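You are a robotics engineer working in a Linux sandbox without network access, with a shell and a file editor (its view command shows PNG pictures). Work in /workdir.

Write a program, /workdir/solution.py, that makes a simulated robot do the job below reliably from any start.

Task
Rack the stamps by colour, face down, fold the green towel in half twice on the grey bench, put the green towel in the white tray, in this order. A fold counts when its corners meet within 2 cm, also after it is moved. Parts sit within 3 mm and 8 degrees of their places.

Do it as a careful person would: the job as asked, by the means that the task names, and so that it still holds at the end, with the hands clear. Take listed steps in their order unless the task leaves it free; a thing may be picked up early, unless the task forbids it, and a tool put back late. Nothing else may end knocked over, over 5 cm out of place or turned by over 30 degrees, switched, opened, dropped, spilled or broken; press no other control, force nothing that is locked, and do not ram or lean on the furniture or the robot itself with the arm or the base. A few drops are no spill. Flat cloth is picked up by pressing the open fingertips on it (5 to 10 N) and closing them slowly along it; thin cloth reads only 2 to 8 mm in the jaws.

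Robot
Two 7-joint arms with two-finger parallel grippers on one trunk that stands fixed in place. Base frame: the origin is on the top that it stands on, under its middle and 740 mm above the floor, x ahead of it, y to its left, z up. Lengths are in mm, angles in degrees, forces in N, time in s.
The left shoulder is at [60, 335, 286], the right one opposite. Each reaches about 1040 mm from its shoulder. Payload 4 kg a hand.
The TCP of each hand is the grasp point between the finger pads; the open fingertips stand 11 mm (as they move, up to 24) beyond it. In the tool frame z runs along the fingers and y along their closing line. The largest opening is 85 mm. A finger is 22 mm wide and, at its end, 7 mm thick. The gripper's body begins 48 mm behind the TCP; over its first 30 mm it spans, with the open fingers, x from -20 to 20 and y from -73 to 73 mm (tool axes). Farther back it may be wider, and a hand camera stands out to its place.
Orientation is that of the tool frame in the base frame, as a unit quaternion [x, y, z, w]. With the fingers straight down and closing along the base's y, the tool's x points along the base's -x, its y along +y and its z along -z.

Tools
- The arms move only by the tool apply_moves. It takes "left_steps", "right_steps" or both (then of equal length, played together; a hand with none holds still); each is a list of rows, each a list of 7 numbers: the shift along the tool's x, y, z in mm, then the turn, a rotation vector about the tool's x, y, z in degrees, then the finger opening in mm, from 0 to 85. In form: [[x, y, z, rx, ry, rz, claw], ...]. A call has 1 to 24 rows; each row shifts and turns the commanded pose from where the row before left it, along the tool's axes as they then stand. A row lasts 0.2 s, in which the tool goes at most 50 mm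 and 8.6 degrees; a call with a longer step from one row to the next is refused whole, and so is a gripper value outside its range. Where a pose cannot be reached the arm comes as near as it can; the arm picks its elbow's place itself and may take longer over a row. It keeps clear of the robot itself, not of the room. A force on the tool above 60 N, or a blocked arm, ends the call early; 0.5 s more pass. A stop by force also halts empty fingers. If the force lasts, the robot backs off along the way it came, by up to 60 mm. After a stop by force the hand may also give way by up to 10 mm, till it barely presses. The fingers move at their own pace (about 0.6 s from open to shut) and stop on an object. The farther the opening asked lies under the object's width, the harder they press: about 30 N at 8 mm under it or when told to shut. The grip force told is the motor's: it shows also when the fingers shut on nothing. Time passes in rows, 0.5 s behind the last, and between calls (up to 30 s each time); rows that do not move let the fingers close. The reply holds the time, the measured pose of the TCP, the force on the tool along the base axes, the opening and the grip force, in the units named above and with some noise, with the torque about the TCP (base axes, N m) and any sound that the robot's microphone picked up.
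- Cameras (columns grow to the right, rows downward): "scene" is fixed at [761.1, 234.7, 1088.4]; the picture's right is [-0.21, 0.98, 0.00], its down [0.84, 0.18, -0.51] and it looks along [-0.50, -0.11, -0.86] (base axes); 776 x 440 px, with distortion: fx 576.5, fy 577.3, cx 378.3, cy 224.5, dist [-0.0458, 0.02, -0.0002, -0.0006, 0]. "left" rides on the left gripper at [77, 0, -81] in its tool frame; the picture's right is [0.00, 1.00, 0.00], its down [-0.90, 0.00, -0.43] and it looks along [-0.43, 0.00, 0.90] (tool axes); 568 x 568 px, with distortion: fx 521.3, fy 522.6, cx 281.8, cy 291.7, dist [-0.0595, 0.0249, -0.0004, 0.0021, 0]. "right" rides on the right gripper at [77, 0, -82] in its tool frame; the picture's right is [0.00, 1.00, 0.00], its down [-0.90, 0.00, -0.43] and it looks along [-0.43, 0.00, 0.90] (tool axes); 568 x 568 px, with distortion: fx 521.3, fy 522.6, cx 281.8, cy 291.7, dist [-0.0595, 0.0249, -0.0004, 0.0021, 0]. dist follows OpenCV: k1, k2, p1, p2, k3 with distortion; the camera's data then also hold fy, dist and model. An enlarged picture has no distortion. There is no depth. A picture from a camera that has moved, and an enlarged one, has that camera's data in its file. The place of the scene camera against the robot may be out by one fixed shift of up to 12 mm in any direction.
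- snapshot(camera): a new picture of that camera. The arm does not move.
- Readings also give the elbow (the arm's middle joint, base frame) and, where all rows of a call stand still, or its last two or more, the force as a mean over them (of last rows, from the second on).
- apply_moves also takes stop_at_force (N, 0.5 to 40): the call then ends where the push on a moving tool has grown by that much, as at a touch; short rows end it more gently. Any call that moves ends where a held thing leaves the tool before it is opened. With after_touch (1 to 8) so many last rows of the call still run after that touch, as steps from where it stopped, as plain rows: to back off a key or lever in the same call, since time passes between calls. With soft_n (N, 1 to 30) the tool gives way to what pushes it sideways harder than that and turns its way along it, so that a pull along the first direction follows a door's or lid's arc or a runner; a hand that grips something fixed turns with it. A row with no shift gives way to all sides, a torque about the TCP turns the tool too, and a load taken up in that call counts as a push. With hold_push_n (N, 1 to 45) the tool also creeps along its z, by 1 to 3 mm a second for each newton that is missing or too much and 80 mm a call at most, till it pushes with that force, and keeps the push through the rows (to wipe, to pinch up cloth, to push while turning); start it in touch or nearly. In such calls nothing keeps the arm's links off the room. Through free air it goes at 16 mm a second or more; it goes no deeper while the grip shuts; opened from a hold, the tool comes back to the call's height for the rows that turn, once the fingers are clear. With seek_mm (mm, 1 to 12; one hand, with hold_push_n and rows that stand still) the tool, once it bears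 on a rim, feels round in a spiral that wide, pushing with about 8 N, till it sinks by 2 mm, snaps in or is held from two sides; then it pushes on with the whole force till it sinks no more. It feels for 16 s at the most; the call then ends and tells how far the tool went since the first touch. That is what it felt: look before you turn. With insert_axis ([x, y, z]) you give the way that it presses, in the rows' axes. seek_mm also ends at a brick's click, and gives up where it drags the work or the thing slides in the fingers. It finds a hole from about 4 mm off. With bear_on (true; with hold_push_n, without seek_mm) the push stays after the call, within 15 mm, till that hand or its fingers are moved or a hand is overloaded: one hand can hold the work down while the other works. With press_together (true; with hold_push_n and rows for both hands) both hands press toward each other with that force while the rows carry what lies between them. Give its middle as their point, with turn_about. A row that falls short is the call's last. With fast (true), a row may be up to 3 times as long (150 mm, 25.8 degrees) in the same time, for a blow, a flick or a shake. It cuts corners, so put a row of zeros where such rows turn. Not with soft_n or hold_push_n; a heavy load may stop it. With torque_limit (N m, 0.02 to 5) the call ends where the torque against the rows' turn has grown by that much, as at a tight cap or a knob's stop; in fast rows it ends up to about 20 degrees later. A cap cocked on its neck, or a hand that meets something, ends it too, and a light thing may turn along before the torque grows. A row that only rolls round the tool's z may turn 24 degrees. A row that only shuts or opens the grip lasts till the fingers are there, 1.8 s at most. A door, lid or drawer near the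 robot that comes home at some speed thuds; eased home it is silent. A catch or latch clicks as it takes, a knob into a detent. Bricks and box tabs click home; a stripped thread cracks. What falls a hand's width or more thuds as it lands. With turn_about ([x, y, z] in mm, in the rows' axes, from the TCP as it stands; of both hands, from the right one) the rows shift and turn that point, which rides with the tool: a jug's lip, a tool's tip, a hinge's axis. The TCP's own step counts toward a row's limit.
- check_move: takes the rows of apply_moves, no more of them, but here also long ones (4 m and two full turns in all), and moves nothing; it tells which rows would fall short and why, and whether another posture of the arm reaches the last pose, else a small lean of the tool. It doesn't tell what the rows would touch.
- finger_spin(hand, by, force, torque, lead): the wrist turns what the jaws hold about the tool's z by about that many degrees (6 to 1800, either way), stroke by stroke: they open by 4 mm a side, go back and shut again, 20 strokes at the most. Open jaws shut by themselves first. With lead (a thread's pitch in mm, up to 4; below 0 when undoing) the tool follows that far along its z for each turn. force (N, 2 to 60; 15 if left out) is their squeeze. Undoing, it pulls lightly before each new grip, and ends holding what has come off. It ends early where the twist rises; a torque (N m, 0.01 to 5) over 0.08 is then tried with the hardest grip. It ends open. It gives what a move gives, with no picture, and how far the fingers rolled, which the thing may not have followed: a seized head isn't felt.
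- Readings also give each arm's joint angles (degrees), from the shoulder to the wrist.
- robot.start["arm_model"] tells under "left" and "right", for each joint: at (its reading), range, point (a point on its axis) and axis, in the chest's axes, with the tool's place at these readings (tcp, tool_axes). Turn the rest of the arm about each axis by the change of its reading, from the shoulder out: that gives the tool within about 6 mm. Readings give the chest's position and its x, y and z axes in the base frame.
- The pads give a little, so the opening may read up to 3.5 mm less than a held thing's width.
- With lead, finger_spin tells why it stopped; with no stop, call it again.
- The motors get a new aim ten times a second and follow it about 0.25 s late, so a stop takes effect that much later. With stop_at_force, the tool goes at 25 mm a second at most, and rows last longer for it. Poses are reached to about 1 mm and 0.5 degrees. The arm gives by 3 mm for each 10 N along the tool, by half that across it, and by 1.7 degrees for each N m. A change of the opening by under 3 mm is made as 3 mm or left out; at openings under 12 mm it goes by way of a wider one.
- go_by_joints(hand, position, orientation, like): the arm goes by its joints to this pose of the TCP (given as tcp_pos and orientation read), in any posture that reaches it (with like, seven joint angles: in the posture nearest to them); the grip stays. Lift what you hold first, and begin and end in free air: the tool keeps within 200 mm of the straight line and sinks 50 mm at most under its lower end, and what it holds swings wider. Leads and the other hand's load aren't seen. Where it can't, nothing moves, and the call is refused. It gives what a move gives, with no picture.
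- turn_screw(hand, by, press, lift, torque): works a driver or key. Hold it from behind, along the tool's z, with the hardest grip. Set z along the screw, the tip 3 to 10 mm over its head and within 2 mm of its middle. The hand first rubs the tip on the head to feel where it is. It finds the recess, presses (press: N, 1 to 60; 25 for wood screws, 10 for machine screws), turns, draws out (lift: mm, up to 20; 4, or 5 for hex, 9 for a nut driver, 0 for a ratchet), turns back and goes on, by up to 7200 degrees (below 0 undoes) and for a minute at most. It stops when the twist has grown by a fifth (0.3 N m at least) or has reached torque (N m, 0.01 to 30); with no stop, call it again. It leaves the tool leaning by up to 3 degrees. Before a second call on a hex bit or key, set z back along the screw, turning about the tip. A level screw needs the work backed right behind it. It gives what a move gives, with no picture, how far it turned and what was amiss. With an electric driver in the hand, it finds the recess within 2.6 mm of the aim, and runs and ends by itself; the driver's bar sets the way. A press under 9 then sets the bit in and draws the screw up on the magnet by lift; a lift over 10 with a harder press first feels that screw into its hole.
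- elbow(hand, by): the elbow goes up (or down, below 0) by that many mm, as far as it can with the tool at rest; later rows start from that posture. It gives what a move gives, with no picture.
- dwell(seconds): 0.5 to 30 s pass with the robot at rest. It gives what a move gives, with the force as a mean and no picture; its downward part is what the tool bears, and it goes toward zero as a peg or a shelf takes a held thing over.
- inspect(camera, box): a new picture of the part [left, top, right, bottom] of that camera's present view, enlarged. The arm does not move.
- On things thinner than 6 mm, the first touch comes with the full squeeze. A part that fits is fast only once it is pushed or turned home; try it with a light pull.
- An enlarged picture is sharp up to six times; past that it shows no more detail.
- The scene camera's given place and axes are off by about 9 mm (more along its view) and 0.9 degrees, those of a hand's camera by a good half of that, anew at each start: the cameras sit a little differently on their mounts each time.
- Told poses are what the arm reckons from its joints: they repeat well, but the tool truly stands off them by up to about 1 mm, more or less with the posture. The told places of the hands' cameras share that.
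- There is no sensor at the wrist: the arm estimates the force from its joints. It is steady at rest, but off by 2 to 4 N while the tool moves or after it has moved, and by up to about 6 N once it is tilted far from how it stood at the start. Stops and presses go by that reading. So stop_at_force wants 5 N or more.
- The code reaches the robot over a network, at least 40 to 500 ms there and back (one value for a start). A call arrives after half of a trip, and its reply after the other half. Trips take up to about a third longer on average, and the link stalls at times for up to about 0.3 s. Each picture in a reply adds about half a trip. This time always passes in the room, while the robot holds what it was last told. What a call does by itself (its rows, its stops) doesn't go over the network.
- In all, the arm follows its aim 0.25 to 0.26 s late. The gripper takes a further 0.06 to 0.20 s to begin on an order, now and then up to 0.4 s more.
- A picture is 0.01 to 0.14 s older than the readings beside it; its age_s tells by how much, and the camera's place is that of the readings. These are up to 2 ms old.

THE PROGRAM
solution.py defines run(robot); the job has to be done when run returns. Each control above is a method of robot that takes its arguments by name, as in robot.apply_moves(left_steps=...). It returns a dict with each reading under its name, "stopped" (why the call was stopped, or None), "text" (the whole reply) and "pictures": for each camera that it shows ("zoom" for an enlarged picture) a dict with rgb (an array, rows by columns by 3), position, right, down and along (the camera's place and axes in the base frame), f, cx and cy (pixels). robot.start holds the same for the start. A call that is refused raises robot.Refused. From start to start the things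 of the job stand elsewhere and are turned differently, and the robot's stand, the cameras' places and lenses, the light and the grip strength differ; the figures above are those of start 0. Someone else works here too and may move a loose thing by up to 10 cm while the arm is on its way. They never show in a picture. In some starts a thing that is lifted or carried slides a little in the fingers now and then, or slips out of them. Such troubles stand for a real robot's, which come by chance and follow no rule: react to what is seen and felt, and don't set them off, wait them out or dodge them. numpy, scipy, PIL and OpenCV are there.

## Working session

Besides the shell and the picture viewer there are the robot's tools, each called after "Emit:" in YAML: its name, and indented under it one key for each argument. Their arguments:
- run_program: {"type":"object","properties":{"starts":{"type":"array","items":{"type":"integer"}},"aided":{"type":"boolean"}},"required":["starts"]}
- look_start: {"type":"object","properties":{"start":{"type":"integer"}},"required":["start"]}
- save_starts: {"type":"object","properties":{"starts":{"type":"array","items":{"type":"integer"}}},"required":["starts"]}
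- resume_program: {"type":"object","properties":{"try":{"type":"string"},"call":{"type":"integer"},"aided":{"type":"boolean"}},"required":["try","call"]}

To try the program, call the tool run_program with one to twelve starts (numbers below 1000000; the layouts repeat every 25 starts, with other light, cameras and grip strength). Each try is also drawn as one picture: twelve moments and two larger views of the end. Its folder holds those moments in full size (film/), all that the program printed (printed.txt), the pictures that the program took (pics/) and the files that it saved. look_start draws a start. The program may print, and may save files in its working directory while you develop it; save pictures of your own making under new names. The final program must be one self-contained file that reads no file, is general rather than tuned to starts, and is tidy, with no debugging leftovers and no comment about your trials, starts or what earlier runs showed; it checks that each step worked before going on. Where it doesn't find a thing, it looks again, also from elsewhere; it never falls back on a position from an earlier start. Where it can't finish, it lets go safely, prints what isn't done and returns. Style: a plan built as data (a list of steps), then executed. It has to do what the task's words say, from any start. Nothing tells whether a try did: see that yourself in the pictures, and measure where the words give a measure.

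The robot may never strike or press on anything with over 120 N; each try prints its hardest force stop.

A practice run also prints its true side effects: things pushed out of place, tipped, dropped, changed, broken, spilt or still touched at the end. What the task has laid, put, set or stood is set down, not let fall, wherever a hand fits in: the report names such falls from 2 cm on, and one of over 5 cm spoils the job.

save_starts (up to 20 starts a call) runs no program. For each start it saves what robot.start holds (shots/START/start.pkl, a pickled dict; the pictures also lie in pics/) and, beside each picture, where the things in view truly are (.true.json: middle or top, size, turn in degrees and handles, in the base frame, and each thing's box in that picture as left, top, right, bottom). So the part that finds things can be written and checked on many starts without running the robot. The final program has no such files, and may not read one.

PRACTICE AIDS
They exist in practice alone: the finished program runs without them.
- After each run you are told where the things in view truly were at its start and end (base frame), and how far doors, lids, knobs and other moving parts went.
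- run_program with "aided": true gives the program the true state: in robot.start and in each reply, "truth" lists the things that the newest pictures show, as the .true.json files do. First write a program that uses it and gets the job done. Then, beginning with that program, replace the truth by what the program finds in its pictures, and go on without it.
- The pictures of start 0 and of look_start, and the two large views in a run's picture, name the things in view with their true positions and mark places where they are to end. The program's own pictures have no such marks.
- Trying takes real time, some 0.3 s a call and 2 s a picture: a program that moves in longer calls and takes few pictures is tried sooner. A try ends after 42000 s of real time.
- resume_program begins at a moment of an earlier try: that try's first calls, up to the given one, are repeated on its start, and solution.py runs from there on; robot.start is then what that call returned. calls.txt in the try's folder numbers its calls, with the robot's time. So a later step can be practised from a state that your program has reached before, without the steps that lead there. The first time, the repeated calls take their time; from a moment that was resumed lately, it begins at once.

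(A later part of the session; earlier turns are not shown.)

```bash
cd /workdir && cat src/00_head.py src/05_motion.py src/30_stamps.py
```

```text
"""Racks the stamps by colour, folds the towel in half twice and lays it in the tray."""
import copy
import itertools
from collections import namedtuple

import cv2
import numpy as np
from scipy import ndimage, optimize
from scipy.spatial.transform import Rotation

# The robot (mm, degrees).
HANDS = ("left", "right")
SIDE = {"left": 1, "right": -1}
SHOULDER = {hand: np.array([60.0, 330.0 * SIDE[hand], 286.0]) for hand in HANDS}
UPPER_ARM, FOREARM, WRIST = 420.8, 314.4, 309.5
CAMERA_AT = np.array([77.0, 0.0, -81.0])
CAMERA_LEAN = 25.5
FINGERS_DOWN = Rotation.from_quat([0, 1, 0, 0])
RESTING_PLACE = {"left": (440, 560, 180), "right": (520, -210, 180)}
WIDE = 85.0
AHEAD, LEFT, UP = np.eye(3)

# The fixed bench, which has a wall along its right edge, and the sizes of the parts.
BENCH_LOW, BENCH_HIGH = np.array([-245.0, -445.0]), np.array([445.0, 745.0])
STAMP_RADIUS, STAMP_HEIGHT = 11.0, 50.0
RACK_HEIGHT, RACK_PITCH, RING_RADIUS, RING_MIDDLE = 30.0, 44.0, 18.0, 15.3
HOLE_DEPTH = 22.0
TOWEL_WIDTH, TOWEL_LENGTH = 290.0, 385.0
TRAY_SIZE, TRAY_HEIGHT, TRAY_FLOOR = np.array([280.0, 230.0]), 30.0, 4.0

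Pose = namedtuple("Pose", "position rotation")


class Trouble(Exception):
    """A step did not work as it should."""


def unit(v):
    v = np.asarray(v, float)
    return v / np.maximum(np.linalg.norm(v, axis=-1, keepdims=True), 1e-9)


def length(v):
    return np.linalg.norm(v, axis=-1)


def at_height(place, z):
    return np.array([place[0], place[1], z], float)


def heading(v):
    return float(np.degrees(np.arctan2(v[1], v[0])))


def towards(degrees):
    return np.array([np.cos(np.radians(degrees)), np.sin(np.radians(degrees)), 0.0])


def wrapped(degrees):
    return (degrees + 180) % 360 - 180
# ---------------------------------------------------------------- arms

def other_than(hand):
    return HANDS[1 - HANDS.index(hand)]


def attitude(yaw, pitch=0.0, roll=0.0):
    """Fingers down, leaning by pitch so that the wrist lies towards yaw; the camera is opposite."""
    return Rotation.from_euler("ZYX", [yaw, pitch, roll], degrees=True) * FINGERS_DOWN


def angles_of(rotation):
    """A hand's yaw, and its leans about the base's x and y."""
    return (rotation * FINGERS_DOWN.inv()).as_euler("zxy", degrees=True)


def tips_at(place, yaw, lean=(0.0, 0.0), opening=0.0):
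    """The pose with the middle of the fingertips at a place; the wrist leans towards x and y by lean."""
    rotation = Rotation.from_euler("YX", [lean[0], -lean[1]], degrees=True) * attitude(yaw)
    return Pose(np.asarray(place, float) - rotation.apply(UP * tip_reach(opening)), rotation)


def looking_at(point, distance, yaw, pitch=CAMERA_LEAN, roll=0.0):
    """The pose from which the hand's camera has the point in the middle of its picture."""
    rotation = attitude(yaw, pitch, roll)
    sight = np.array([-np.sin(np.radians(CAMERA_LEAN)), 0, np.cos(np.radians(CAMERA_LEAN))])
    return Pose(np.asarray(point, float) - rotation.apply(CAMERA_AT + distance * sight), rotation)


def raised(pose, height):
    return Pose(pose.position + height * UP, pose.rotation)


def turned(rotation, degrees):
    return Rotation.from_rotvec(degrees * UP, degrees=True) * rotation


def wrist_of(pose):
    return pose.position - pose.rotation.apply(WRIST * UP)


def posture(hand, pose):
    """The joint angles that reach a pose with the elbow up."""
    wrist = wrist_of(pose) - SHOULDER[hand]
    bend = np.arccos(np.clip((wrist @ wrist - UPPER_ARM ** 2 - FOREARM ** 2) / (2 * UPPER_ARM * FOREARM), -1, 1))
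    lean = (np.arctan2(length(wrist[:2]), wrist[2])
            - np.arctan2(FOREARM * np.sin(bend), UPPER_ARM + FOREARM * np.cos(bend)))
    forearm = Rotation.from_euler("ZY", [np.radians(heading(wrist)), lean + bend])
    rest = (forearm.inv() * pose.rotation * Rotation.from_rotvec(np.pi * UP)).as_euler("ZYZ", degrees=True)
    if abs(rest[0]) > 100:
        rest = [wrapped(rest[0] + 180), -rest[1], wrapped(rest[2] + 180)]
    side = SIDE[hand]
    return np.array([-side * heading(wrist), np.degrees(lean), 0.0, np.degrees(bend),
                     side * rest[0], rest[1], side * rest[2]])


def ease(hand, pose):
    """How many degrees a pose leaves before a joint's end or an awkward posture."""
    q = posture(hand, pose)
    return min(q[1], q[3] - 20, 143 - q[3], 100 - abs(q[4]), q[5] - 8, 115 - q[5], 165 - abs(q[6]))


def turn_between(hand, start, goal, last_joint=None):
    """The change of yaw and leans between two poses, the way round that the last joint allows."""
    turn = wrapped(angles_of(goal.rotation) - angles_of(start.rotation))
    before, after = posture(hand, start), posture(hand, goal)
    if last_joint is not None:
        before[6] = last_joint + wrapped(before[6] - last_joint)
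    expected = -SIDE[hand] * (after - before)[[0, 6]].sum()
    turn[0] += 360 * round((expected - turn[0]) / 360)
    return turn


def between(start, goal, turn, part):
    return Pose(start.position + part * (goal.position - start.position),
                Rotation.from_euler("zxy", angles_of(start.rotation) + part * turn, degrees=True) * FINGERS_DOWN)


def roomy(hand, pose):
    """The pose, moved away from the shoulder where the upper arm would stand upright and the elbow swing."""
    q = posture(hand, pose)
    return Pose(pose.position + 6 * max(0, 12 - q[1]) * towards(-SIDE[hand] * q[0]), pose.rotation)


def tip_reach(opening):
    """How far the fingertips stand beyond the TCP: they advance as they shut."""
    return float(np.interp(opening, [0, 20, 40, 60, 85], [24.0, 23.6, 22.0, 18.5, 11.0]))


def hand_spheres(opening):
    """Spheres (x, y, z, radius in the tool frame) that fill the fingers, and the rest of the hand."""
    tip, half = tip_reach(opening), opening / 2
    fingers = [(x, side * (half + r), tip - back, r) for side in (-1, 1) for x in (-7, 0, 7)
               for back, r in ((3.5, 3.5), (12, 4.5), (22, 5.5), (32, 7))]
    rest = [(0, side * y, z, r) for side in (-1, 1)
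            for y, z, r in ((half + 14, tip - 50, 16), (half / 2 + 34, -60, 22))]
    rest += [(0, 0, -80, 36), (0, 0, -120, 42), (84, 0, -94, 24), (-50, 0, -100, 24), (0, 0, -WRIST, 66)]
    rest += [(60, y, -165, 26) for y in (-30, 0, 30)] + [(0, 0, z, 46) for z in (-170, -215, -260)]
    return np.array(fingers, float), np.array(rest, float)


def fixed_posts(hand):
    """The pole and the other arm's base, as upright cylinders (x, y, radius, height)."""
    x, y = SHOULDER[hand][:2]
    return [(0, 0, 62, 170), (0, 0, 25, 1500), (x, -y, 48, 230), (x, -y, 64, 760)]


def clearance(pose, opening, posts):
    """The least gap between the hand and the wall or upright cylinders."""
    posts, gaps = np.array(posts, float), []
    for spheres, spare in zip(hand_spheres(opening), (0, 4)):
        points = pose.position + pose.rotation.apply(spheres[:, :3])
        beside = length(points[:, None, :2] - posts[:, :2]) - posts[:, 2]
        above = points[:, None, 2] - posts[:, 3]
        apart = np.where((beside > 0) & (above > 0), np.hypot(beside, above), np.maximum(beside, above))
        apart = np.minimum(apart.min(1), points[:, 1] - BENCH_LOW[1])
        gaps.append((apart - spheres[:, 3]).min() - spare)
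    return min(gaps)


def hand_gap(pose, other):
    """The least gap between the bodies of two hands."""
    spheres = hand_spheres(WIDE / 2)[1]
    first, second = (each.position + each.rotation.apply(spheres[:, :3]) for each in (pose, other))
    return (length(first[:, None] - second) - spheres[:, 3, None] - spheres[:, 3]).min()


class Arms:
    """Moves the hands through poses given in the base frame, and takes the pictures."""

    def __init__(self, robot):
        self.robot = robot
        self.reading = robot.start
        self.grip = {hand: WIDE for hand in HANDS}
        self.mount = {camera: np.zeros(6) for camera in (*HANDS, "scene")}
        self.grey = {}
        self.posts = []

    def pose(self, hand):
        return Pose(np.array(self.reading[hand + "_tcp_pos"], float),
                    Rotation.from_quat(self.reading[hand + "_orientation"]))

    def tips(self, hand):
        pose = self.pose(hand)
        return pose.position + pose.rotation.apply(UP * tip_reach(self.opening(hand)))

    def opening(self, hand):
        return self.reading[hand + "_grip_width"]

    def force(self, hand):
        return np.array(self.reading[hand + "_wrist_force"], float)

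    def shifted(self, hand, shift):
        pose = self.pose(hand)
        return Pose(pose.position + shift, pose.rotation)

    def pause(self):
        """Lets the arms come to rest, and reads them again."""
        self.reading = self.robot.dwell(seconds=0.5)

    def look(self, camera):
        self.pause()
        fingers = (self.pose(camera), self.opening(camera)) if camera in HANDS else None
        return View(self.robot.snapshot(camera=camera)["pictures"][camera], self.mount[camera], fingers)

    def look_closely(self, point, reach):
        """The scene camera's enlarged picture of the bench round a point."""
        scene = self.look("scene")
        self.grey["scene"] = bench_grey(scene)
        rim = np.clip(scene.pixels(circle_points(point, [reach])[:, 0]), 0, scene.rgb.shape[1::-1]).astype(int)
        return View(self.robot.inspect(camera="scene", box=np.r_[rim.min(0), rim.max(0)].tolist())["pictures"]["zoom"])

    def follow(self, paths, grips=None, **options):
        """Plays one pose (and opening) a row for each hand given; tells why it stopped, if it did.

        Beside the wall the calls are short, and the right elbow is brought back whenever it drifts out."""
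        rows = {}
        for hand, path in paths.items():
            openings = np.broadcast_to((grips or {}).get(hand, self.grip[hand]), len(path))
            rows[hand] = [np.r_[a.rotation.inv().apply(b.position - a.position),
                                (a.rotation.inv() * b.rotation).as_rotvec(degrees=True), opening].tolist()
                          for a, b, opening in zip([self.pose(hand), *path], path, openings)]
            self.grip[hand] = float(openings[-1])
        by_wall = not options and any(wrist_of(pose)[1] < BENCH_LOW[1] + 345 for pose in paths.get("right", ()))
        batch = 6 if by_wall else 24
        for first in range(0, len(next(iter(rows.values()))), batch):
            if "right" in rows and self.reading["right_elbow"][1] < BENCH_LOW[1] + 110:
                self.reading = self.robot.elbow(hand="right", by=150)
                log("elbow off wall", self.reading["right_elbow"])
            steps = {hand + "_steps": rows[hand][first:first + batch] for hand in rows}
            self.reading = self.robot.apply_moves(**steps, **options)
            if self.reading["stopped"]:
                break
        return self.reading["stopped"]

    def turn_to(self, hand, goal):
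        return turn_between(hand, self.pose(hand), goal, self.reading[hand + "_joint angles"][6])

    def push(self, goals, step=40.0, grips=None, **options):
        """Goes straight from goal to goal (a pose or a list of them for each hand), at most step mm a row.

        grips gives one opening for a hand, or one for each goal. Tells why it stopped, if it did."""
        ways = {hand: [goal] if isinstance(goal, Pose) else list(goal) for hand, goal in goals.items()}
        paths, counts = {hand: [] for hand in ways}, []
        for ends in zip(*ways.values()):
            legs = [(path[-1], end, turn_between(hand, path[-1], end)) if path
                    else (self.pose(hand), end, self.turn_to(hand, end))
                    for (hand, path), end in zip(paths.items(), ends)]
            counts.append(1 + int(max(max(length(b.position - a.position) / step, length(turn) / 6.5)
                                      for a, b, turn in legs)))
            for path, leg in zip(paths.values(), legs):
                path += [between(*leg, part) for part in np.linspace(0, 1, counts[-1] + 1)[1:]]
        openings = {hand: np.repeat(np.broadcast_to(grip, len(counts)), counts) for hand, grip in (grips or {}).items()}
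        watch(self, paths)  #dev
        return self.follow(paths, openings, **options)

    def move(self, goals, step=40.0, grips=None):
        """Goes straight to the goals through free air."""
        stopped = self.push(goals, step, grips)
        if stopped:
            raise Trouble(stopped)
        for hand, goal in goals.items():
            goal = goal if isinstance(goal, Pose) else goal[-1]
            if self.miss(hand, goal) > 15:
                log(self.pose(hand).position, self.reading[hand + "_joint angles"], self.reading["text"].split("chest axes")[1][60:])
                raise Trouble(f"the {hand} hand did not get to {goal.position.round()}")

    def raise_elbow(self, hand):
        """Brings an elbow that has drifted sideways back to the top."""
        if abs(self.reading[hand + "_joint angles"][2]) > 35:
            self.reading = self.robot.elbow(hand=hand, by=150)
            log("elbow", hand, self.reading[hand + "_joint angles"][:3])

    def travel(self, hand, goal, opening=WIDE, step=45.0):
        """Goes to a pose over the things on the bench; next to the wall or a post, the hand turns out in the open."""
        self.raise_elbow(hand)
        start, turn = self.pose(hand), self.turn_to(hand, goal)
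        way = [roomy(hand, between(start, goal, turn, part)) for part in (0.25, 0.5, 0.75)] + [goal]
        gaps = [clearance(between(start, goal, turn, part), opening, fixed_posts(hand))
                for part in np.linspace(0, 1, 20)]
        if min(gaps) < min(25, gaps[0] - 1, gaps[-1] - 1):
            middle = np.clip((start.position + goal.position) / 2, (280, -180, 0), (450, 330, 0))
            middle[2] = max(start.position[2], goal.position[2]) + 10
            way = [roomy(hand, Pose(middle, pose.rotation)) for pose in (start, *way)] + [goal]
        stopped = self.push({hand: way}, step, {hand: opening})
        if stopped:
            raise Trouble(stopped)
        if self.miss(hand, goal) > 15:
            log("travel fell short", hand, goal.position, self.reading[hand + "_joint angles"])
            self.push({hand: self.shifted(hand, 80 * UP)})
            self.swing(hand, raised(goal, 80))
            self.move({hand: goal})

    def look_down(self, hand, point, distance):
        """A picture of a point from above, from the easy pose that takes the least turning."""
        def merit(pose):
            gap = min(clearance(pose, WIDE, fixed_posts(hand)), hand_gap(pose, self.pose(other_than(hand))))
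            room = min(ease(hand, pose), gap / 2, 15)
            return room - abs(self.turn_to(hand, pose)[0]) / 50 + length(angles_of(pose.rotation)[1:]) / 5

        poses = [looking_at(point, distance, yaw, pitch) for yaw in range(0, 360, 15) for pitch in (CAMERA_LEAN, 12)]
        self.travel(hand, max(poses, key=merit))
        return self.look(hand)

    def miss(self, hand, goal):
        """How far a hand stands from a pose, in mm or degrees."""
        pose = self.pose(hand)
< truncated lines 328-423 >
...for distance in (330, 270):
            view = self.view_from(looking_at((rings.min(0) + rings.max(0)) / 2, distance, 90, 20))
            rings = find_rings(view)
            if len(rings) < 3:
                raise Trouble("the rack is not to be seen from above")
        views = [view] + [self.view_from(looking_at(rings.mean(0), 215, yaw, pitch))
                          for yaw, pitch in ((30, 10), (90, 0), (150, 10), (220, -5))]
        for _ in range(2):
            sightings = [(number, length(rings - ring).argmin(), view.pixels(ring))
                         for number, view in enumerate(views) for ring in find_rings(view)
                         if length(rings - ring).min() < 20]
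            mount, rings = calibrate(views, sightings, rings, free=True)
        if len(sightings) < 3 * len(rings) or np.abs(rings[:, 2] - RACK_HEIGHT).max() > 3:
            raise Trouble("the views of the rack do not agree")
        self.arms.mount[self.hand], self.holes = mount, rings
        self.arms.grey[self.hand] = bench_grey(views[0])
        self.shades = np.median([[tint(np.median(view.sample(circle_points(ring, [RING_MIDDLE]))[:, 0], 0), grey)
                                  for ring in rings] for view, grey in zip(views, map(bench_grey, views))], 0)
        log("mount", mount, "holes", rings.mean(0), [self.name(i) for i in range(len(rings))])

    def top_height(self):
        return STAMP_HEIGHT + self.holes[:, 2].mean() - RACK_HEIGHT

    def survey(self):
        """Finds the stamps. Each has a flower of its own, and is paired with a hole by its colour."""
        places = {}
        for distance in (330, 270):
            for view in self.overview(distance):
                grey = bench_grey(view)
                for centre, petals, colour in find_stamp_tops(view, seen_grid(view, self.top_height(), 0.5)):
                    self.tints.setdefault(petals, []).append(tint(colour, grey))
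                    places.setdefault(petals, []).append(centre)
            if len(places) >= len(self.holes):
                break
        if not places:
            raise Trouble("no stamp is to be seen")
        flowers = list(self.tints)
        unlike = length(np.array([np.median(self.tints[petals], 0) for petals in flowers])[:, None] - self.shades)
        self.petals = {stamp: flowers[flower] for flower, stamp in zip(*optimize.linear_sum_assignment(unlike ** 2))}
        tops = {stamp: np.median(places[petals], 0) for stamp, petals in self.petals.items() if petals in places}
        self.racked = {stamp for stamp, top in tops.items() if length((self.holes[stamp] - top)[:2]) < 12}
        self.loose = {stamp: top for stamp, top in tops.items() if length((self.holes - top)[:, :2]).min() > 25}
        log("survey", {self.name(k)[:-6]: (v, len(places.get(v, ()))) for k, v in self.petals.items()}, len(self.loose), len(self.racked))

    def posts(self, without):
        others = [(*top[:2], STAMP_RADIUS, STAMP_HEIGHT) for stamp, top in self.loose.items() if stamp != without]
        racked = [(*self.holes[stamp][:2], STAMP_RADIUS, STAMP_HEIGHT + 8) for stamp in self.racked]
        return fixed_posts(self.hand) + others + racked

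    def merit(self, pose, opening, posts):
        """How roomy and easy a pose and the way straight up from it are."""
        ends = (pose, raised(pose, CARRY_HEIGHT))
        gap = min(clearance(end, opening, posts) for end in ends)
        return min(gap, 10) + min(gap, 3) * 4 + min(10, *(ease(self.hand, end) for end in ends))

    def choose_grip(self, stamp):
        """The pitch of the hand, and its yaw at the stamp and at the hole, that leave it most room."""
        posts, choices = self.posts(stamp), []
        seat = at_height(self.holes[stamp], STAMP_HEIGHT)
        for pitch in (0, 10, -10, 20, -20, 30, -30):
            def best(top, opening):
                return max((self.merit(grip_on_top(top, yaw, pitch), opening, posts) - abs(yaw - 135) / 200, yaw)
                           for yaw in range(-30, 270, 15))
            (take, take_yaw), (put, put_yaw) = best(self.loose[stamp], STAMP_OPENING), best(seat, STAMP_RELEASE)
            choices.append((take + put - abs(pitch) / 10, pitch, take_yaw, put_yaw))
        log("grip", max(choices))
        return max(choices)[1:]

    def check_grip(self):
        if abs(self.arms.opening(self.hand) - 2 * STAMP_RADIUS) > 4:
            self.hold = None
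            raise Trouble("the stamp is not in the fingers")

    def sag(self, view, stamp):
        """By how much a picture shows the held stamp's flower lower than it is taken to be."""
        position, rotation = self.arms.pose(self.hand)
        axis = rotation.apply(self.hold.axis)
        back = position + rotation.apply(self.hold.face) + STAMP_HEIGHT * axis
        flower = find_shaded_flower(view, back, self.petals[stamp], 9)
        seen, due, lower = view.pixels([flower, back, back - axis])[:, 1]
        return (seen - due) / (lower - due)

    def note_slide(self, slide):
        """Notes that the stamp has slid down between the pads."""
        self.hold = self.hold._replace(face=self.hold.face - slide * self.hold.axis)

    def grasp(self, pose, face, axis):
        """Comes down to a pose and grips the stamp that has this face and axis."""
        arms, hand = self.arms, self.hand
        arms.move({hand: raised(pose, GRIP_DEPTH + 6)}, 20, {hand: STAMP_OPENING})
        if arms.push({hand: pose}, 5, stop_at_force=8):
            raise Trouble("the fingers met something beside the stamp")
        arms.set_grip({hand: 0}, 3)
        arms.pause()
        position, rotation = arms.pose(hand)
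        self.hold = Hold(rotation.inv().apply(face - position), rotation.inv().apply(axis))
        self.check_grip()

    def standing(self, place, rotation):
        """The pose, turned least from a rotation, in which the held stamp stands upright on a place."""
        axis = rotation.apply(self.hold.axis)
        upright = Rotation.from_rotvec(unit(np.cross(axis, UP)) * np.arccos(min(axis[2], 1))) * rotation
        return Pose(place - upright.apply(self.hold.face), upright)

    def insert(self, stamp, rotation, first_sag):
        """Lowers the held stamp into its hole, aiming by a picture of both. If it meets the rim, it tries close by."""
        arms, hand, hole = self.arms, self.hand, self.holes[stamp]
        aim = hole

        def over_hole(height):
            return self.standing(aim + height * UP, rotation)

        for nudge in NUDGES:
            arms.move({hand: over_hole(40)}, 15)
            view = arms.look(hand)
            self.check_grip()
            slide = self.sag(view, stamp) - first_sag
            log("sight", first_sag, slide, (thing(self.name(stamp)[:-6] + " clay") or {}).get("tilt"))
            if abs(first_sag) < 4 and 0.6 < abs(slide) < 12:
                self.note_slide(slide)
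            ring, _, share = fit_circle(view, hole, RING_RADIUS)
            aim = (ring if share > 0.5 else hole) + nudge
            log("aim", (ring - hole)[:2], round(share, 2))
            arms.move({hand: over_hole(20)}, 15)
            if not arms.push({hand: over_hole(3)}, 4, stop_at_force=7):
                arms.settle(hand, over_hole(3))
                arms.follow({hand: [over_hole(height) for height in np.r_[2:-3:-1, -3:-RACK_HEIGHT:-2.5]]},
                            stop_at_force=7)
            depth = over_hole(0).position[2] - arms.pose(hand).position[2]
            log("down", arms.pose(hand).position - over_hole(0).position)
            if depth >= HOLE_DEPTH / 2:
                return
            if depth < -1:
                self.note_slide(-depth)
        raise Trouble(f"the {self.name(stamp)} does not go into its hole")

    def rack(self, stamp):
        arms, hand = self.arms, self.hand
        log("==", self.name(stamp))
        pitch, yaw, put_yaw = self.choose_grip(stamp)
        view = self.view_from(grip_on_top(self.loose[stamp] + CARRY_HEIGHT * UP, yaw, pitch), STAMP_OPENING + 14)
        flowers = find_flowers(view, Grid(self.loose[stamp] - 15, self.loose[stamp] + 15, self.top_height(), 0.4))
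        top = next((centre for centre, petals, _ in flowers if petals == self.petals[stamp]), None)
        if top is None:
            raise Trouble(f"the {self.name(stamp)} is no longer where it was")
        self.grasp(grip_on_top(top, yaw, pitch), top - STAMP_HEIGHT * UP, UP)
        first_sag = self.sag(arms.look(hand), stamp)
        log("gripped", arms.opening(hand), self.hold.face)
        self.rise()
        del self.loose[stamp]
        arms.travel(hand, self.standing(at_height(self.holes[stamp], CARRY_HEIGHT), attitude(put_yaw, pitch)), 0, 25)
        self.insert(stamp, attitude(put_yaw, pitch), first_sag)
        self.release()
        self.racked.add(stamp)

    def rise(self):
        """Takes the hand straight up, to where it carries a stamp over the others."""
        height = CARRY_HEIGHT + STAMP_HEIGHT - self.arms.pose(self.hand).position[2]
        if height > 5:
            self.arms.move({self.hand: self.arms.shifted(self.hand, height * UP)}, 20)

    def release(self):
        self.arms.set_grip({self.hand: max(STAMP_RELEASE, self.arms.grip[self.hand])})
        self.hold = None
        self.rise()

    def put_down(self):
        """Sets the held stamp on a free spot: on its face if the grip allows it, else ready for a slanted grip."""
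        arms, hand = self.arms, self.hand
        rotation, taken = arms.pose(hand).rotation, np.array([*self.holes, *self.loose.values(), *self.spots])[:, :2]
        spots = [at_height(self.holes.mean(0) + (x, y, 0), 0) for x in (150, 190, 230) for y in range(40, -121, -40)]
        spot = max(spots, key=lambda spot: min(length(taken - spot[:2]).min(), 80))
        self.spots.append(spot)
        if self.hold.axis[2] < -0.6:
            poses = [self.standing(spot, turned(rotation, turn)) for turn in sorted(range(-180, 180, 20), key=abs)]
        else:
            course = heading(rotation.apply(self.hold.axis))
            poses = [Pose(spot + STAMP_RADIUS * UP - lying.apply(self.hold.face), lying)
                     for lying in (turned(rotation, way - course) for way in (45, 30, 55))]
        pose = max(poses, key=lambda pose: self.merit(pose, STAMP_OPENING, self.posts(None)))
        arms.travel(hand, raised(pose, CARRY_HEIGHT), 0, 25)
        arms.push({hand: raised(pose, -10)}, 3, stop_at_force=7)
        log("put down", arms.pose(hand).position - pose.position, angles_of(pose.rotation))
        if arms.pose(hand).position[2] > pose.position[2] + 15:
            raise Trouble("something is in the way of the stamp")
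        self.release()

    def let_go(self):
        """Sets down a stamp that is still in the hand, and raises the hand."""
        if self.hold and self.arms.opening(self.hand) > STAMP_RADIUS:
            self.rise()
            self.put_down()
        else:
            self.release()

    def find_fallen(self, stamp):
        """How plainly a stamp is seen lying on the bench, its centre, and the way from its face to its back."""
        shade = self.shades[stamp]
        near = max((find_lying_stamp(view, seen_grid(view, STAMP_RADIUS, 2.0), shade, self.holes)
                    for view in self.overview()), key=lambda outline: outline[0])[1]
        view = self.arms.look_down(self.hand, near, 260)
        return find_lying_stamp(view, Grid(near - 50, near + 50, STAMP_RADIUS, 1.0), shade, self.holes)

    def raise_fallen(self):
        """Stands up stamps that lie on the bench. That takes a slanted grip; without room for it, they move first."""
        arms, hand = self.arms, self.hand
        for stamp in set(range(len(self.holes))) - self.racked:
            for _ in range(3):
                plainness, centre, course = self.find_fallen(stamp)
                log("lying", self.name(stamp), plainness, centre, course, thing(self.name(stamp)[:-6] + " clay"))
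                if plainness < 0:
                    break
                top, axis = centre + STAMP_RADIUS * UP, towards(course)
                grips = [grip_on_top(top, course + turn, pitch)
                         for turn, pitch in ((0, 48), *itertools.product((0, 180), (0, 20, -20)))]
                pose = max(grips, key=lambda pose: self.merit(pose, STAMP_OPENING, self.posts(stamp)))
                arms.travel(hand, raised(pose, CARRY_HEIGHT), STAMP_OPENING)
                self.grasp(pose, centre - STAMP_HEIGHT / 2 * axis, axis)
                self.let_go()
                if pose is grips[0]:
                    break

    def rack_all(self):
        self.let_go()
        self.survey()
        for stamp in sorted(self.loose, key=lambda stamp: length(self.loose[stamp] - self.holes.mean(0))):
            self.rack(stamp)

    def rack_grid(self):
        """A raster through the backs of the racked stamps."""
        level = self.holes[:, 2].mean() + STAMP_HEIGHT - HOLE_DEPTH
        return Grid(self.holes.min(0) - 35, self.holes.max(0) + 35, level, 0.5)

    def check_rack(self):
        """Makes sure that each hole has its own stamp in it, back up."""
        tops = {}
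        for distance, yaw, pitch in ((270, 90, 20), (220, 120, 15), (240, 60, 15)):
            view = self.view_from(looking_at(self.holes.mean(0), distance, yaw, pitch))
            for centre, petals, _ in find_flowers(view, self.rack_grid()):
                apart = length(self.holes[:, :2] - centre[:2])
                if apart.min() < 4 and self.petals.get(apart.argmin()) == petals:
                    tops.setdefault(apart.argmin(), centre)
            if len(tops) == len(self.holes):
                break
        self.tops, self.racked = np.array(list(tops.values())), set(tops)
        missing = [self.name(stamp) for stamp in range(len(self.holes)) if stamp not in tops]
        if missing:
            raise Trouble("not in the rack: " + ", ".join(missing))
        self.arms.posts = [(x, y, 0.75 * RACK_PITCH, z) for x, y, z in self.tops]

    def hand_over(self):
        """Brings the right hand in, and finds its camera's mounting error from the racked stamps."""
        arms, middle = self.arms, self.tops.mean(0)
        arms.rest("left")
        arms.swing("right", looking_at(middle + (90, 0, 0), 330, 0, 35, -12))
        views = []
        for station in ((300, 0, 35, -12), (175, 0, 25, -20), (175, -30, 45, -15)):
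            arms.move({"right": looking_at(middle, *station)})
            views.append(arms.look("right"))
        sightings = [(number, length(self.tops - centre).argmin(), view.pixels(centre))
                     for number, view in enumerate(views) for centre, *_ in find_flowers(view, self.rack_grid())]
        if len(sightings) < 2 * len(self.tops):
            raise Trouble("the right hand's camera does not see the racked stamps")
        arms.mount["right"], _ = calibrate(views, sightings, self.tops, free=False)
        arms.grey["right"] = bench_grey(views[0])
        arms.rest("right")
```

```bash
cd /workdir && sed -n 262,302p src/05_motion.py; sed -n 1,62p src/30_stamps.py; cat src/90_plan.py
```

```text
        self.travel(hand, max(poses, key=merit))
        return self.look(hand)

    def miss(self, hand, goal):
        """How far a hand stands from a pose, in mm or degrees."""
        pose = self.pose(hand)
        return max(length(pose.position - goal.position), np.degrees((pose.rotation.inv() * goal.rotation).magnitude()))

    def settle(self, hand, goal):
        """Goes to a pose close by and corrects what the motors leave over."""
        for _ in range(4):
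            self.pause()
            if self.miss(hand, goal) < 0.5:
                break
            self.move({hand: goal}, 10)

    def set_grip(self, grips, rows=1):
        """Changes the openings evenly over so many rows, with the hands at rest."""
        ramps = {hand: np.linspace(min(self.opening(hand), WIDE), grips[hand], rows + 1)[1:].clip(0, WIDE)
                 for hand in grips}
        self.follow({hand: [self.pose(hand)] * rows for hand in grips}, ramps)

    def swing(self, hand, goal):
        """Goes to a pose high in free air by the joints, ending with the elbow up."""
        self.reading = self.robot.go_by_joints(
            hand=hand, position=goal.position.tolist(), orientation=goal.rotation.as_quat().tolist(),
            like=posture(hand, goal).tolist())
        if self.reading["stopped"]:
            raise Trouble(self.reading["stopped"])

    def rest(self, hand):
        """Takes an empty hand up and out of the other's way, and sets its elbow right if it has wandered."""
        goal = tips_at(RESTING_PLACE[hand], 135 * SIDE[hand])
        if self.miss(hand, goal) > 15:
            height = self.tips(hand)[2]
            if height < 95:
                self.move({hand: self.shifted(hand, (110 - height) * UP)}, 25, {hand: max(self.grip[hand], 30)})
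            self.travel(hand, goal)
        if np.abs(posture(hand, goal) - self.reading[hand + "_joint angles"]).max() > 60:
            log("re-swing", hand, self.reading[hand + "_joint angles"])
            self.swing(hand, goal)
# ---------------------------------------------------------------- racking the stamps

STAMP_OPENING, STAMP_RELEASE = 36.0, 29.0
GRIP_DEPTH = 20.0
CARRY_HEIGHT = 80.0
NUDGES = [0 * UP] + [reach * towards(turn + third) for reach, turn in ((0.8, 0), (1.2, 60)) for third in (0, 120, 240)]

# A stamp in the hand: its face's centre and its axis in the tool frame.
Hold = namedtuple("Hold", "face axis")


def grip_on_top(top, yaw, pitch):
    """The pose in which the fingers reach GRIP_DEPTH down the sides of an upright stamp."""
    rotation = attitude(yaw, pitch)
    lean = np.radians(abs(pitch))
    pad = np.asarray(top, float) + UP * (11 * (np.cos(lean) + np.sin(lean)) - GRIP_DEPTH)
    return Pose(pad - rotation.apply(UP * (tip_reach(2 * STAMP_RADIUS) - 11)), rotation)


class StampWork:
    """Puts each stamp into the hole of its colour. The left arm reaches all of them clear of the wall."""

    def __init__(self, arms):
        self.arms, self.hand = arms, "left"
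        self.holes = np.zeros((0, 3))
        self.shades = np.zeros((0, 3))
        self.tints = {}
        self.petals = {}
        self.loose = {}
        self.racked = set()
        self.spots = []
        self.hold = None
        self.tops = np.zeros((0, 3))

    def name(self, stamp):
        return colour_name(self.shades[stamp]) + " stamp"

    def make_room(self):
        """Parks the right arm high up and brings the left one over the stamps."""
        self.arms.swing("right", Pose(np.array([610.0, -180.0, 615.0]), attitude(-75, 0, 50)))
        self.arms.swing("left", looking_at([300, -80, STAMP_HEIGHT], 330, 75))

    def view_from(self, pose, opening=WIDE):
        self.arms.travel(self.hand, pose, opening)
        return self.arms.look(self.hand)

    def overview(self, distance=330):
        """Pictures from above of the stretch of bench beside the wall."""
        for x, y in ((220, -100), (220, -265), (340, -290), (340, -110), (340, 70), (240, 70)):
            yield self.arms.look_down(self.hand, [x, y, STAMP_HEIGHT], distance)

    def find_rack(self):
        """Finds the holes and their colours, and from views of them the camera's mounting error."""
        self.make_room()
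        for view in itertools.chain(self.overview(), self.overview(260)):
            rings = find_rings(view)
            if len(rings) >= 3:
                break
        else:
            raise Trouble("the rack is not to be seen")
        for distance in (330, 270):
            view = self.view_from(looking_at((rings.min(0) + rings.max(0)) / 2, distance, 90, 20))
# ---------------------------------------------------------------- the plan

# After trouble in a step its recovery runs, and the plan goes on from the step whose action is its fallback.
Step = namedtuple("Step", "aim action recovery fallback tries")


def make_plan(arms):
    stamps, towel = StampWork(arms), TowelWork(arms)
    return [
        Step("find the rack", stamps.find_rack, arms.pause, stamps.find_rack, 3),
        Step("rack the stamps by colour, face down", stamps.rack_all, stamps.let_go, stamps.rack_all, 10),
        Step("check the rack", stamps.check_rack, stamps.raise_fallen, stamps.rack_all, 4),
        Step("find the bench's front edge", towel.find_edge, arms.pause, towel.find_edge, 3),
        Step("bring in the right hand", stamps.hand_over, arms.pause, stamps.hand_over, 3),
        Step("take the towel by a corner", towel.take_corner, towel.let_go, towel.take_corner, 10),
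        Step("take the opposite corner", towel.take_diagonal, towel.keep_corner, towel.take_corner, 15),
        Step("take the towel by a short side", towel.take_short_side, towel.keep_corner, towel.take_corner, 15),
        Step("spread the towel", towel.spread, towel.keep_corner, towel.take_corner, 15),
        Step("find the towel's flat side", towel.find_hem, towel.let_go, towel.take_corner, 12),
        Step("take the towel's flat side", towel.take_hem, towel.let_go, towel.find_hem, 12),
        Step("lay half of the towel down", towel.lay_half, towel.lay_down, towel.find_hem, 30),
        Step("fold the towel in half", towel.lay_over, towel.let_go, towel.take_corner, 5),
        Step("turn the folded towel", towel.turn_round, towel.let_go, towel.check_first_fold, 5),
        Step("check the first fold", towel.check_first_fold, towel.let_go, towel.take_corner, 5),
        Step("fold the towel in half again", towel.fold_twice, towel.let_go, towel.check_first_fold, 6),
        Step("check the second fold", towel.check_second_fold, towel.let_go, towel.take_corner, 4),
        Step("put the towel in the tray", towel.put_in_tray, towel.let_go, towel.check_second_fold, 5),
        Step("check the towel in the tray", towel.check_tray, towel.let_go, towel.take_corner, 4),
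    ]


def execute(plan, troubles, at=0):
    """Works through a plan; gives the steps that are not done."""
    failures = [0] * len(plan)
    while at < len(plan):
        step = plan[at]
        mark(at, plan)  #dev
        try:
            step.action()
            at += 1
        except troubles as trouble:
            print(f"{step.aim}: {trouble}")
            log("TROUBLE", step.aim, trouble)
            try:
                step.recovery()
            except troubles as further:
                print(f"while letting go: {further}")
                log("TROUBLE2", further)
            failures[at] += 1
            if failures[at] >= step.tries:
                break
            at = [other.action for other in plan].index(step.fallback)
    return plan[at:]


def run(robot):
    for step in execute(make_plan(Arms(robot)), (Trouble, robot.Refused, ValueError, IndexError)):
        print("not done:", step.aim)
```

```bash
cd /workdir && cat src/10_vision.py src/20_stampvision.py
```

```text
# ---------------------------------------------------------------- pictures

class View:
    """A picture with its camera, corrected by that camera's mounting error."""

    def __init__(self, picture, mount=None, fingers=None):
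        self.picture, self.fingers = picture, fingers
        self.rgb = np.asarray(picture["rgb"], np.float32)
        self.focal = np.array([picture["f"], picture.get("fy", picture["f"])], float)
        self.middle = np.array([picture["cx"], picture["cy"]], float) - 0.5
        self.lens = np.array(picture.get("dist", np.zeros(5)), float)
        self.remount(np.zeros(6) if mount is None else mount)

    def remount(self, mount):
        """mount: the camera's shift (mm) and turn (degrees) in its own axes."""
        told = np.array([self.picture[k] for k in ("right", "down", "along")], float).T
        self.origin = np.array(self.picture["position"], float) + told @ mount[:3]
        self.axes = told @ Rotation.from_rotvec(mount[3:6], degrees=True).as_matrix()

    def pixels(self, points):
        local = (np.asarray(points, float) - self.origin) @ self.axes
        depth = np.maximum(local[..., 2], 1e-3)
        x, y = np.clip(local[..., 0] / depth, -2, 2), np.clip(local[..., 1] / depth, -2, 2)
        k1, k2, p1, p2, k3 = self.lens
        r2 = x * x + y * y
        gain = 1 + r2 * (k1 + r2 * (k2 + r2 * k3))
        bent = [x * gain + 2 * p1 * x * y + p2 * (r2 + 2 * x * x),
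                y * gain + p1 * (r2 + 2 * y * y) + 2 * p2 * x * y]
        return np.stack(bent, -1) * self.focal + self.middle

    def shows(self, points, margin=0):
        at = self.pixels(points)
        size = np.array(self.rgb.shape[1::-1])
        return np.all((at >= margin) & (at <= size - 1 - margin), -1)

    def sees(self, points):
        """Whether points lie in the picture, and not behind the fingers of the camera's own hand."""
        if self.fingers is None:
            return self.shows(points, 2)
        pose, opening = self.fingers
        axes = pose.rotation.as_matrix()
        eye, rays = (self.origin - pose.position) @ axes, (points - self.origin) @ axes
        passing = eye + rays * ((tip_reach(opening) - eye[2]) / np.maximum(rays[..., 2:], 1e-3))
        behind, aside = 15 - passing[..., 0], np.abs(passing[..., 1]) - opening / 2
        return self.shows(points, 2) & ~((behind > 0) & (aside > -3) & (aside < 12 + behind))

    def sample(self, points, image=None):
        """The values of the picture (or of an image like it) at a grid of points."""
        at = self.pixels(points).astype(np.float32)
        return cv2.remap(self.rgb if image is None else image, at[..., 0], at[..., 1],
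                         cv2.INTER_LINEAR, borderMode=cv2.BORDER_REPLICATE)


class Grid:
    """A level raster over the bench; rows run along x, columns along y."""

    def __init__(self, low, high, z, cell):
        self.low, self.cell = np.array(low[:2], float), cell
        x, y = np.meshgrid(np.arange(low[0], high[0], cell), np.arange(low[1], high[1], cell), indexing="ij")
        self.points = np.stack([x, y, np.full_like(x, z)], -1).astype(float)
        self.shape = x.shape

    def place(self, index):
        return self.low + self.cell * np.asarray(index, float)

    def index(self, place):
        return (np.asarray(place, float)[..., :2] - self.low) / self.cell


def circle_points(centre, radii, count=72):
    """Level circles round a point, as an array of angles by radii by 3."""
    angles = np.linspace(0, 2 * np.pi, count, endpoint=False)
    spokes = np.stack([np.cos(angles), np.sin(angles), 0 * angles], -1)
    return np.asarray(centre, float) + spokes[:, None] * np.asarray(radii, float)[None, :, None]


def fit_circle(view, centre, radius, reach=2.5):
    """Fits a level circle to the edge near the given one: centre, radius, share of the edge seen."""
    centre, share = np.array(centre, float), 0.0
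    for span in (reach, 1.5):
        radii = radius + np.linspace(-span, span, 41)
        points = circle_points(centre, radii)
        change = np.linalg.norm(ndimage.gaussian_filter1d(view.sample(points), 2.5, axis=1, order=1), axis=2)
        weight = np.maximum(change - 0.6 * change.max(1, keepdims=True), 0) + 1e-9
        edge = (points[..., :2] * weight[..., None]).sum(1) / weight.sum(1)[:, None]
        fit = optimize.least_squares(lambda c: np.linalg.norm(edge - c[:2], axis=1) - c[2],
                                     [*centre[:2], radius], loss="cauchy", f_scale=0.2)
        centre[:2], radius = fit.x[:2], fit.x[2]
        share = np.mean((np.abs(fit.fun) < 0.5) & view.shows(points[:, -1]))
    return centre, radius, share


def peaks(score, floor, spacing):
    """The local maxima of a score image above a floor, best first."""
    found = np.argwhere((score == ndimage.maximum_filter(score, int(spacing))) & (score > floor))
    return sorted(map(tuple, found), key=lambda at: -score[at])
# ---------------------------------------------------------------- finding the rack and the stamps

def bench_grey(view):
    """The colour in which a picture shows the bare bench."""
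    grid = Grid(BENCH_LOW, BENCH_HIGH, 0, 5)
    colours = view.sample(grid.points)[view.shows(grid.points)]
    dull = colours[(np.ptp(colours, axis=1) < 0.3 * colours.max(1)) & (colours.mean(1) > 55)]
    return np.median(dull, 0) if len(dull) > 20 else np.full(3, 128.0)


def tint(colour, grey):
    """A colour against the bench's grey, in a space where shade counts for less than hue."""
    logs = np.log((np.asarray(colour, float) + 10) / (np.asarray(grey) + 10))
    return logs - 0.6 * logs.mean(-1, keepdims=True)


def polar_kernel(radius, width, cell):
    """The weights of a ring-shaped filter, and the angle of each of its cells."""
    half = int((radius + 2 * width) / cell)
    x, y = np.mgrid[-half:half + 1, -half:half + 1] * cell
    weight = np.exp(-0.5 * ((np.hypot(x, y) - radius) / width) ** 2)
    return (weight / weight.sum()).astype(np.float32), np.arctan2(y, x).astype(np.float32)


def seen_grid(view, z, cell):
    """A raster at height z over as much of the bench as the picture shows."""
    coarse = Grid(BENCH_LOW, BENCH_HIGH + 20, z, 10).points
    seen = coarse[view.shows(coarse)]
    return Grid(seen.min(0), seen.max(0) + 10, z, cell)


def find_rings(view):
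    """The centres of the coloured rings round the rack's holes."""
    grid = seen_grid(view, RACK_HEIGHT, 1.0)
    image = view.sample(grid.points)
    dx, dy = (ndimage.gaussian_filter(image, (1, 1, 0), order=order) for order in ((1, 0, 0), (0, 1, 0)))
    norm = (dx * dx + dy * dy).sum(2) + 20
    even, odd = (dx * dx - dy * dy).sum(2) / norm, 2 * (dx * dy).sum(2) / norm
    kernels = [polar_kernel(RING_RADIUS + more, 0.7, grid.cell) for more in (-1.2, 0, 1.2)]
    roundness = np.max([cv2.filter2D(even, -1, weight * np.cos(2 * angle))
                        + cv2.filter2D(odd, -1, weight * np.sin(2 * angle)) for weight, angle in kernels], 0)
    fits = [fit_circle(view, grid.points[at], RING_RADIUS) for at in peaks(roundness, 0.5, 25)[:16]]
    return np.array([centre for centre, radius, share in fits
                     if share > 0.8 and abs(radius - RING_RADIUS) < 2.2]).reshape(-1, 3)


def rosette(view, centre, petals):
    """The share of the contrast round a point that repeats so many times in a turn, and its depth."""
    values = view.sample(circle_points(centre, np.linspace(3.5, 7.5, 8), 96))
    power = (np.abs(np.fft.rfft(values, axis=0) / 96) ** 2).sum(2).mean(1)
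    return (power[petals] + power[2 * petals]) / (power[2:].sum() + 2), np.sqrt(power[petals])


def petal_shares(view, grid, counts):
    """For each number of petals, how much each place of a level raster looks like the centre of such a flower."""
    image = view.sample(grid.points)
    weight, angle = polar_kernel(6.2, 0.6, grid.cell)
    spread = (cv2.filter2D(image * image, -1, weight) - cv2.filter2D(image, -1, weight) ** 2).sum(2)
    kernels = [[weight * wave(n * angle) for wave in (np.cos, np.sin)] for n in counts]
    return np.array([sum((cv2.filter2D(image, -1, k - weight * k.sum()) ** 2).sum(2) for k in pair)
                     for pair in kernels]) * 2 / (spread + 40) * view.shows(grid.points, 8)


def fit_flower(view, start, petals):
    """The exact centre of a flower near a point."""
    fit = optimize.minimize(lambda shift: -rosette(view, start + at_height(shift, 0), petals)[0], (0, 0),
                            method="Nelder-Mead", options=dict(xatol=0.02, fatol=1, initial_simplex=0.3 * np.eye(3, 2)))
    return start + at_height(fit.x, 0)


def find_flowers(view, grid):
    """The flower prints in a level raster, as (centre, number of petals, depth of contrast)."""
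    counts = range(3, 13)
    shares = petal_shares(view, grid, counts)
    for at in peaks(shares.max(0), 0.25, 10 / grid.cell)[:40]:
        petals = counts[shares[(slice(None), *at)].argmax()]
        centre = fit_flower(view, grid.points[at], petals)
        share, depth = rosette(view, centre, petals)
        if share > 0.55 + 0.9 / petals:
            yield centre, petals, depth


def find_shaded_flower(view, near, petals, reach):
    """The likeliest centre of a known flower that lies in the fingers' shade, within reach of a point."""
    grid, view = Grid(near - reach - 10, near + reach + 10, near[2], 0.3), copy.copy(view)
    view.rgb = 150 * tint(view.rgb, 128).astype(np.float32)
    shares = petal_shares(view, grid, [petals])[0] * (length(grid.points - near) < reach)
    centres = [fit_flower(view, grid.points[at], petals) for at in peaks(shares, 0, 10)[:5]]
    return max(centres, default=near,
               key=lambda centre: np.prod(rosette(view, centre, petals)) * (1.5 * reach - length(centre - near)))


def find_stamp_tops(view, grid):
    """The stamps that stand on their faces, known by the flowers on their backs: (centre, petals, colour)."""
    for centre, petals, depth in find_flowers(view, grid):
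        outline = circle_points(centre, [8.8, 12.5])
        rim, outside = view.sample(outline).transpose(1, 0, 2)
        colour = np.median(rim, 0)
        uneven = np.percentile(length(rim - colour), 75)
        if (uneven < 25 + depth and view.shows(outline).all()
                and np.percentile(length(outside - rim), 70) > max(15, 1.5 * uneven)):
            yield centre, petals, colour


def find_lying_stamp(view, grid, shade, holes):
    """The likeliest lying stamp of a shade, away from the holes: how plain it is, its centre, and its course."""
    image = tint(view.sample(grid.points), bench_grey(view)).astype(np.float32)
    rays = holes + (STAMP_HEIGHT - RACK_HEIGHT) * UP - view.origin
    behind_rack = view.origin + rays * (STAMP_RADIUS - view.origin[2]) / rays[:, 2:]
    clear = (ndimage.binary_erosion(view.sees(grid.points), iterations=int(25 / grid.cell))
             & (length(grid.points[:, :, None] - behind_rack).min(2) > RACK_PITCH - 6))
    offsets, found = Grid((-36, -36), (37, 37), 0, grid.cell).points, []
    for course in range(0, 360, int(5 * grid.cell)):
        along, aside = offsets @ towards(course), offsets @ towards(course + 90)

        def mean(x, y, half_length, half_width):
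            patch = ((np.abs(along - x) < half_length) & (np.abs(aside - y) < half_width)).astype(np.float32)
            return cv2.filter2D(image, -1, patch / patch.sum())

        body, back, die = mean(0, 0, 15, 9), mean(20, 0, 4.5, 9), mean(-20, 0, 4.5, 9)
        edges = length([body - mean(0, 14, 15, 2.5), body - mean(0, -14, 15, 2.5), body - die,
                        back - mean(29, 0, 3.5, 9), die - mean(-29, 0, 3.5, 9)])
        score = np.where(clear, edges.prod(0) ** 0.2 - length(back - body) - length(body - shade) / 2, -1)
        at = np.unravel_index(score.argmax(), grid.shape)
        found.append((score[at], grid.points[at], course))
    return max(found, key=lambda outline: outline[0])


def colour_name(shade):
    """The everyday name of a tint."""
    names = {"red": (0.5, -0.45, -0.5), "orange": (0.5, 0.0, -0.6), "yellow": (0.4, 0.3, -0.6),
             "green": (-0.3, 0.2, -0.3), "blue": (-0.5, -0.2, 0.2), "purple": (-0.1, -0.4, 0.1),
             "pink": (0.3, -0.1, 0.0), "white": (0.15, 0.15, 0.1), "black": (-0.4, -0.4, -0.4)}
    return min(names, key=lambda name: length(shade - names[name]))


def calibrate(views, sightings, points, free):
    """The mounting error that makes a camera's sightings (view, point, pixel) agree, and the points.

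    The points are found along with it where they are free."""
    def misfit(values):
        for view in views:
            view.remount(values[:6])
        places = values[6:].reshape(-1, 3) if free else points
        errors = [views[view].pixels(places[point]) - pixel for view, point, pixel in sightings]
        return np.r_[np.ravel(errors), values[:3] / 6, values[3:6] / 0.6]

    fit = optimize.least_squares(misfit, np.r_[np.zeros(6), points.ravel() if free else []], loss="soft_l1")
    misfit(fit.x)
    return fit.x[:6], fit.x[6:].reshape(-1, 3) if free else points
```

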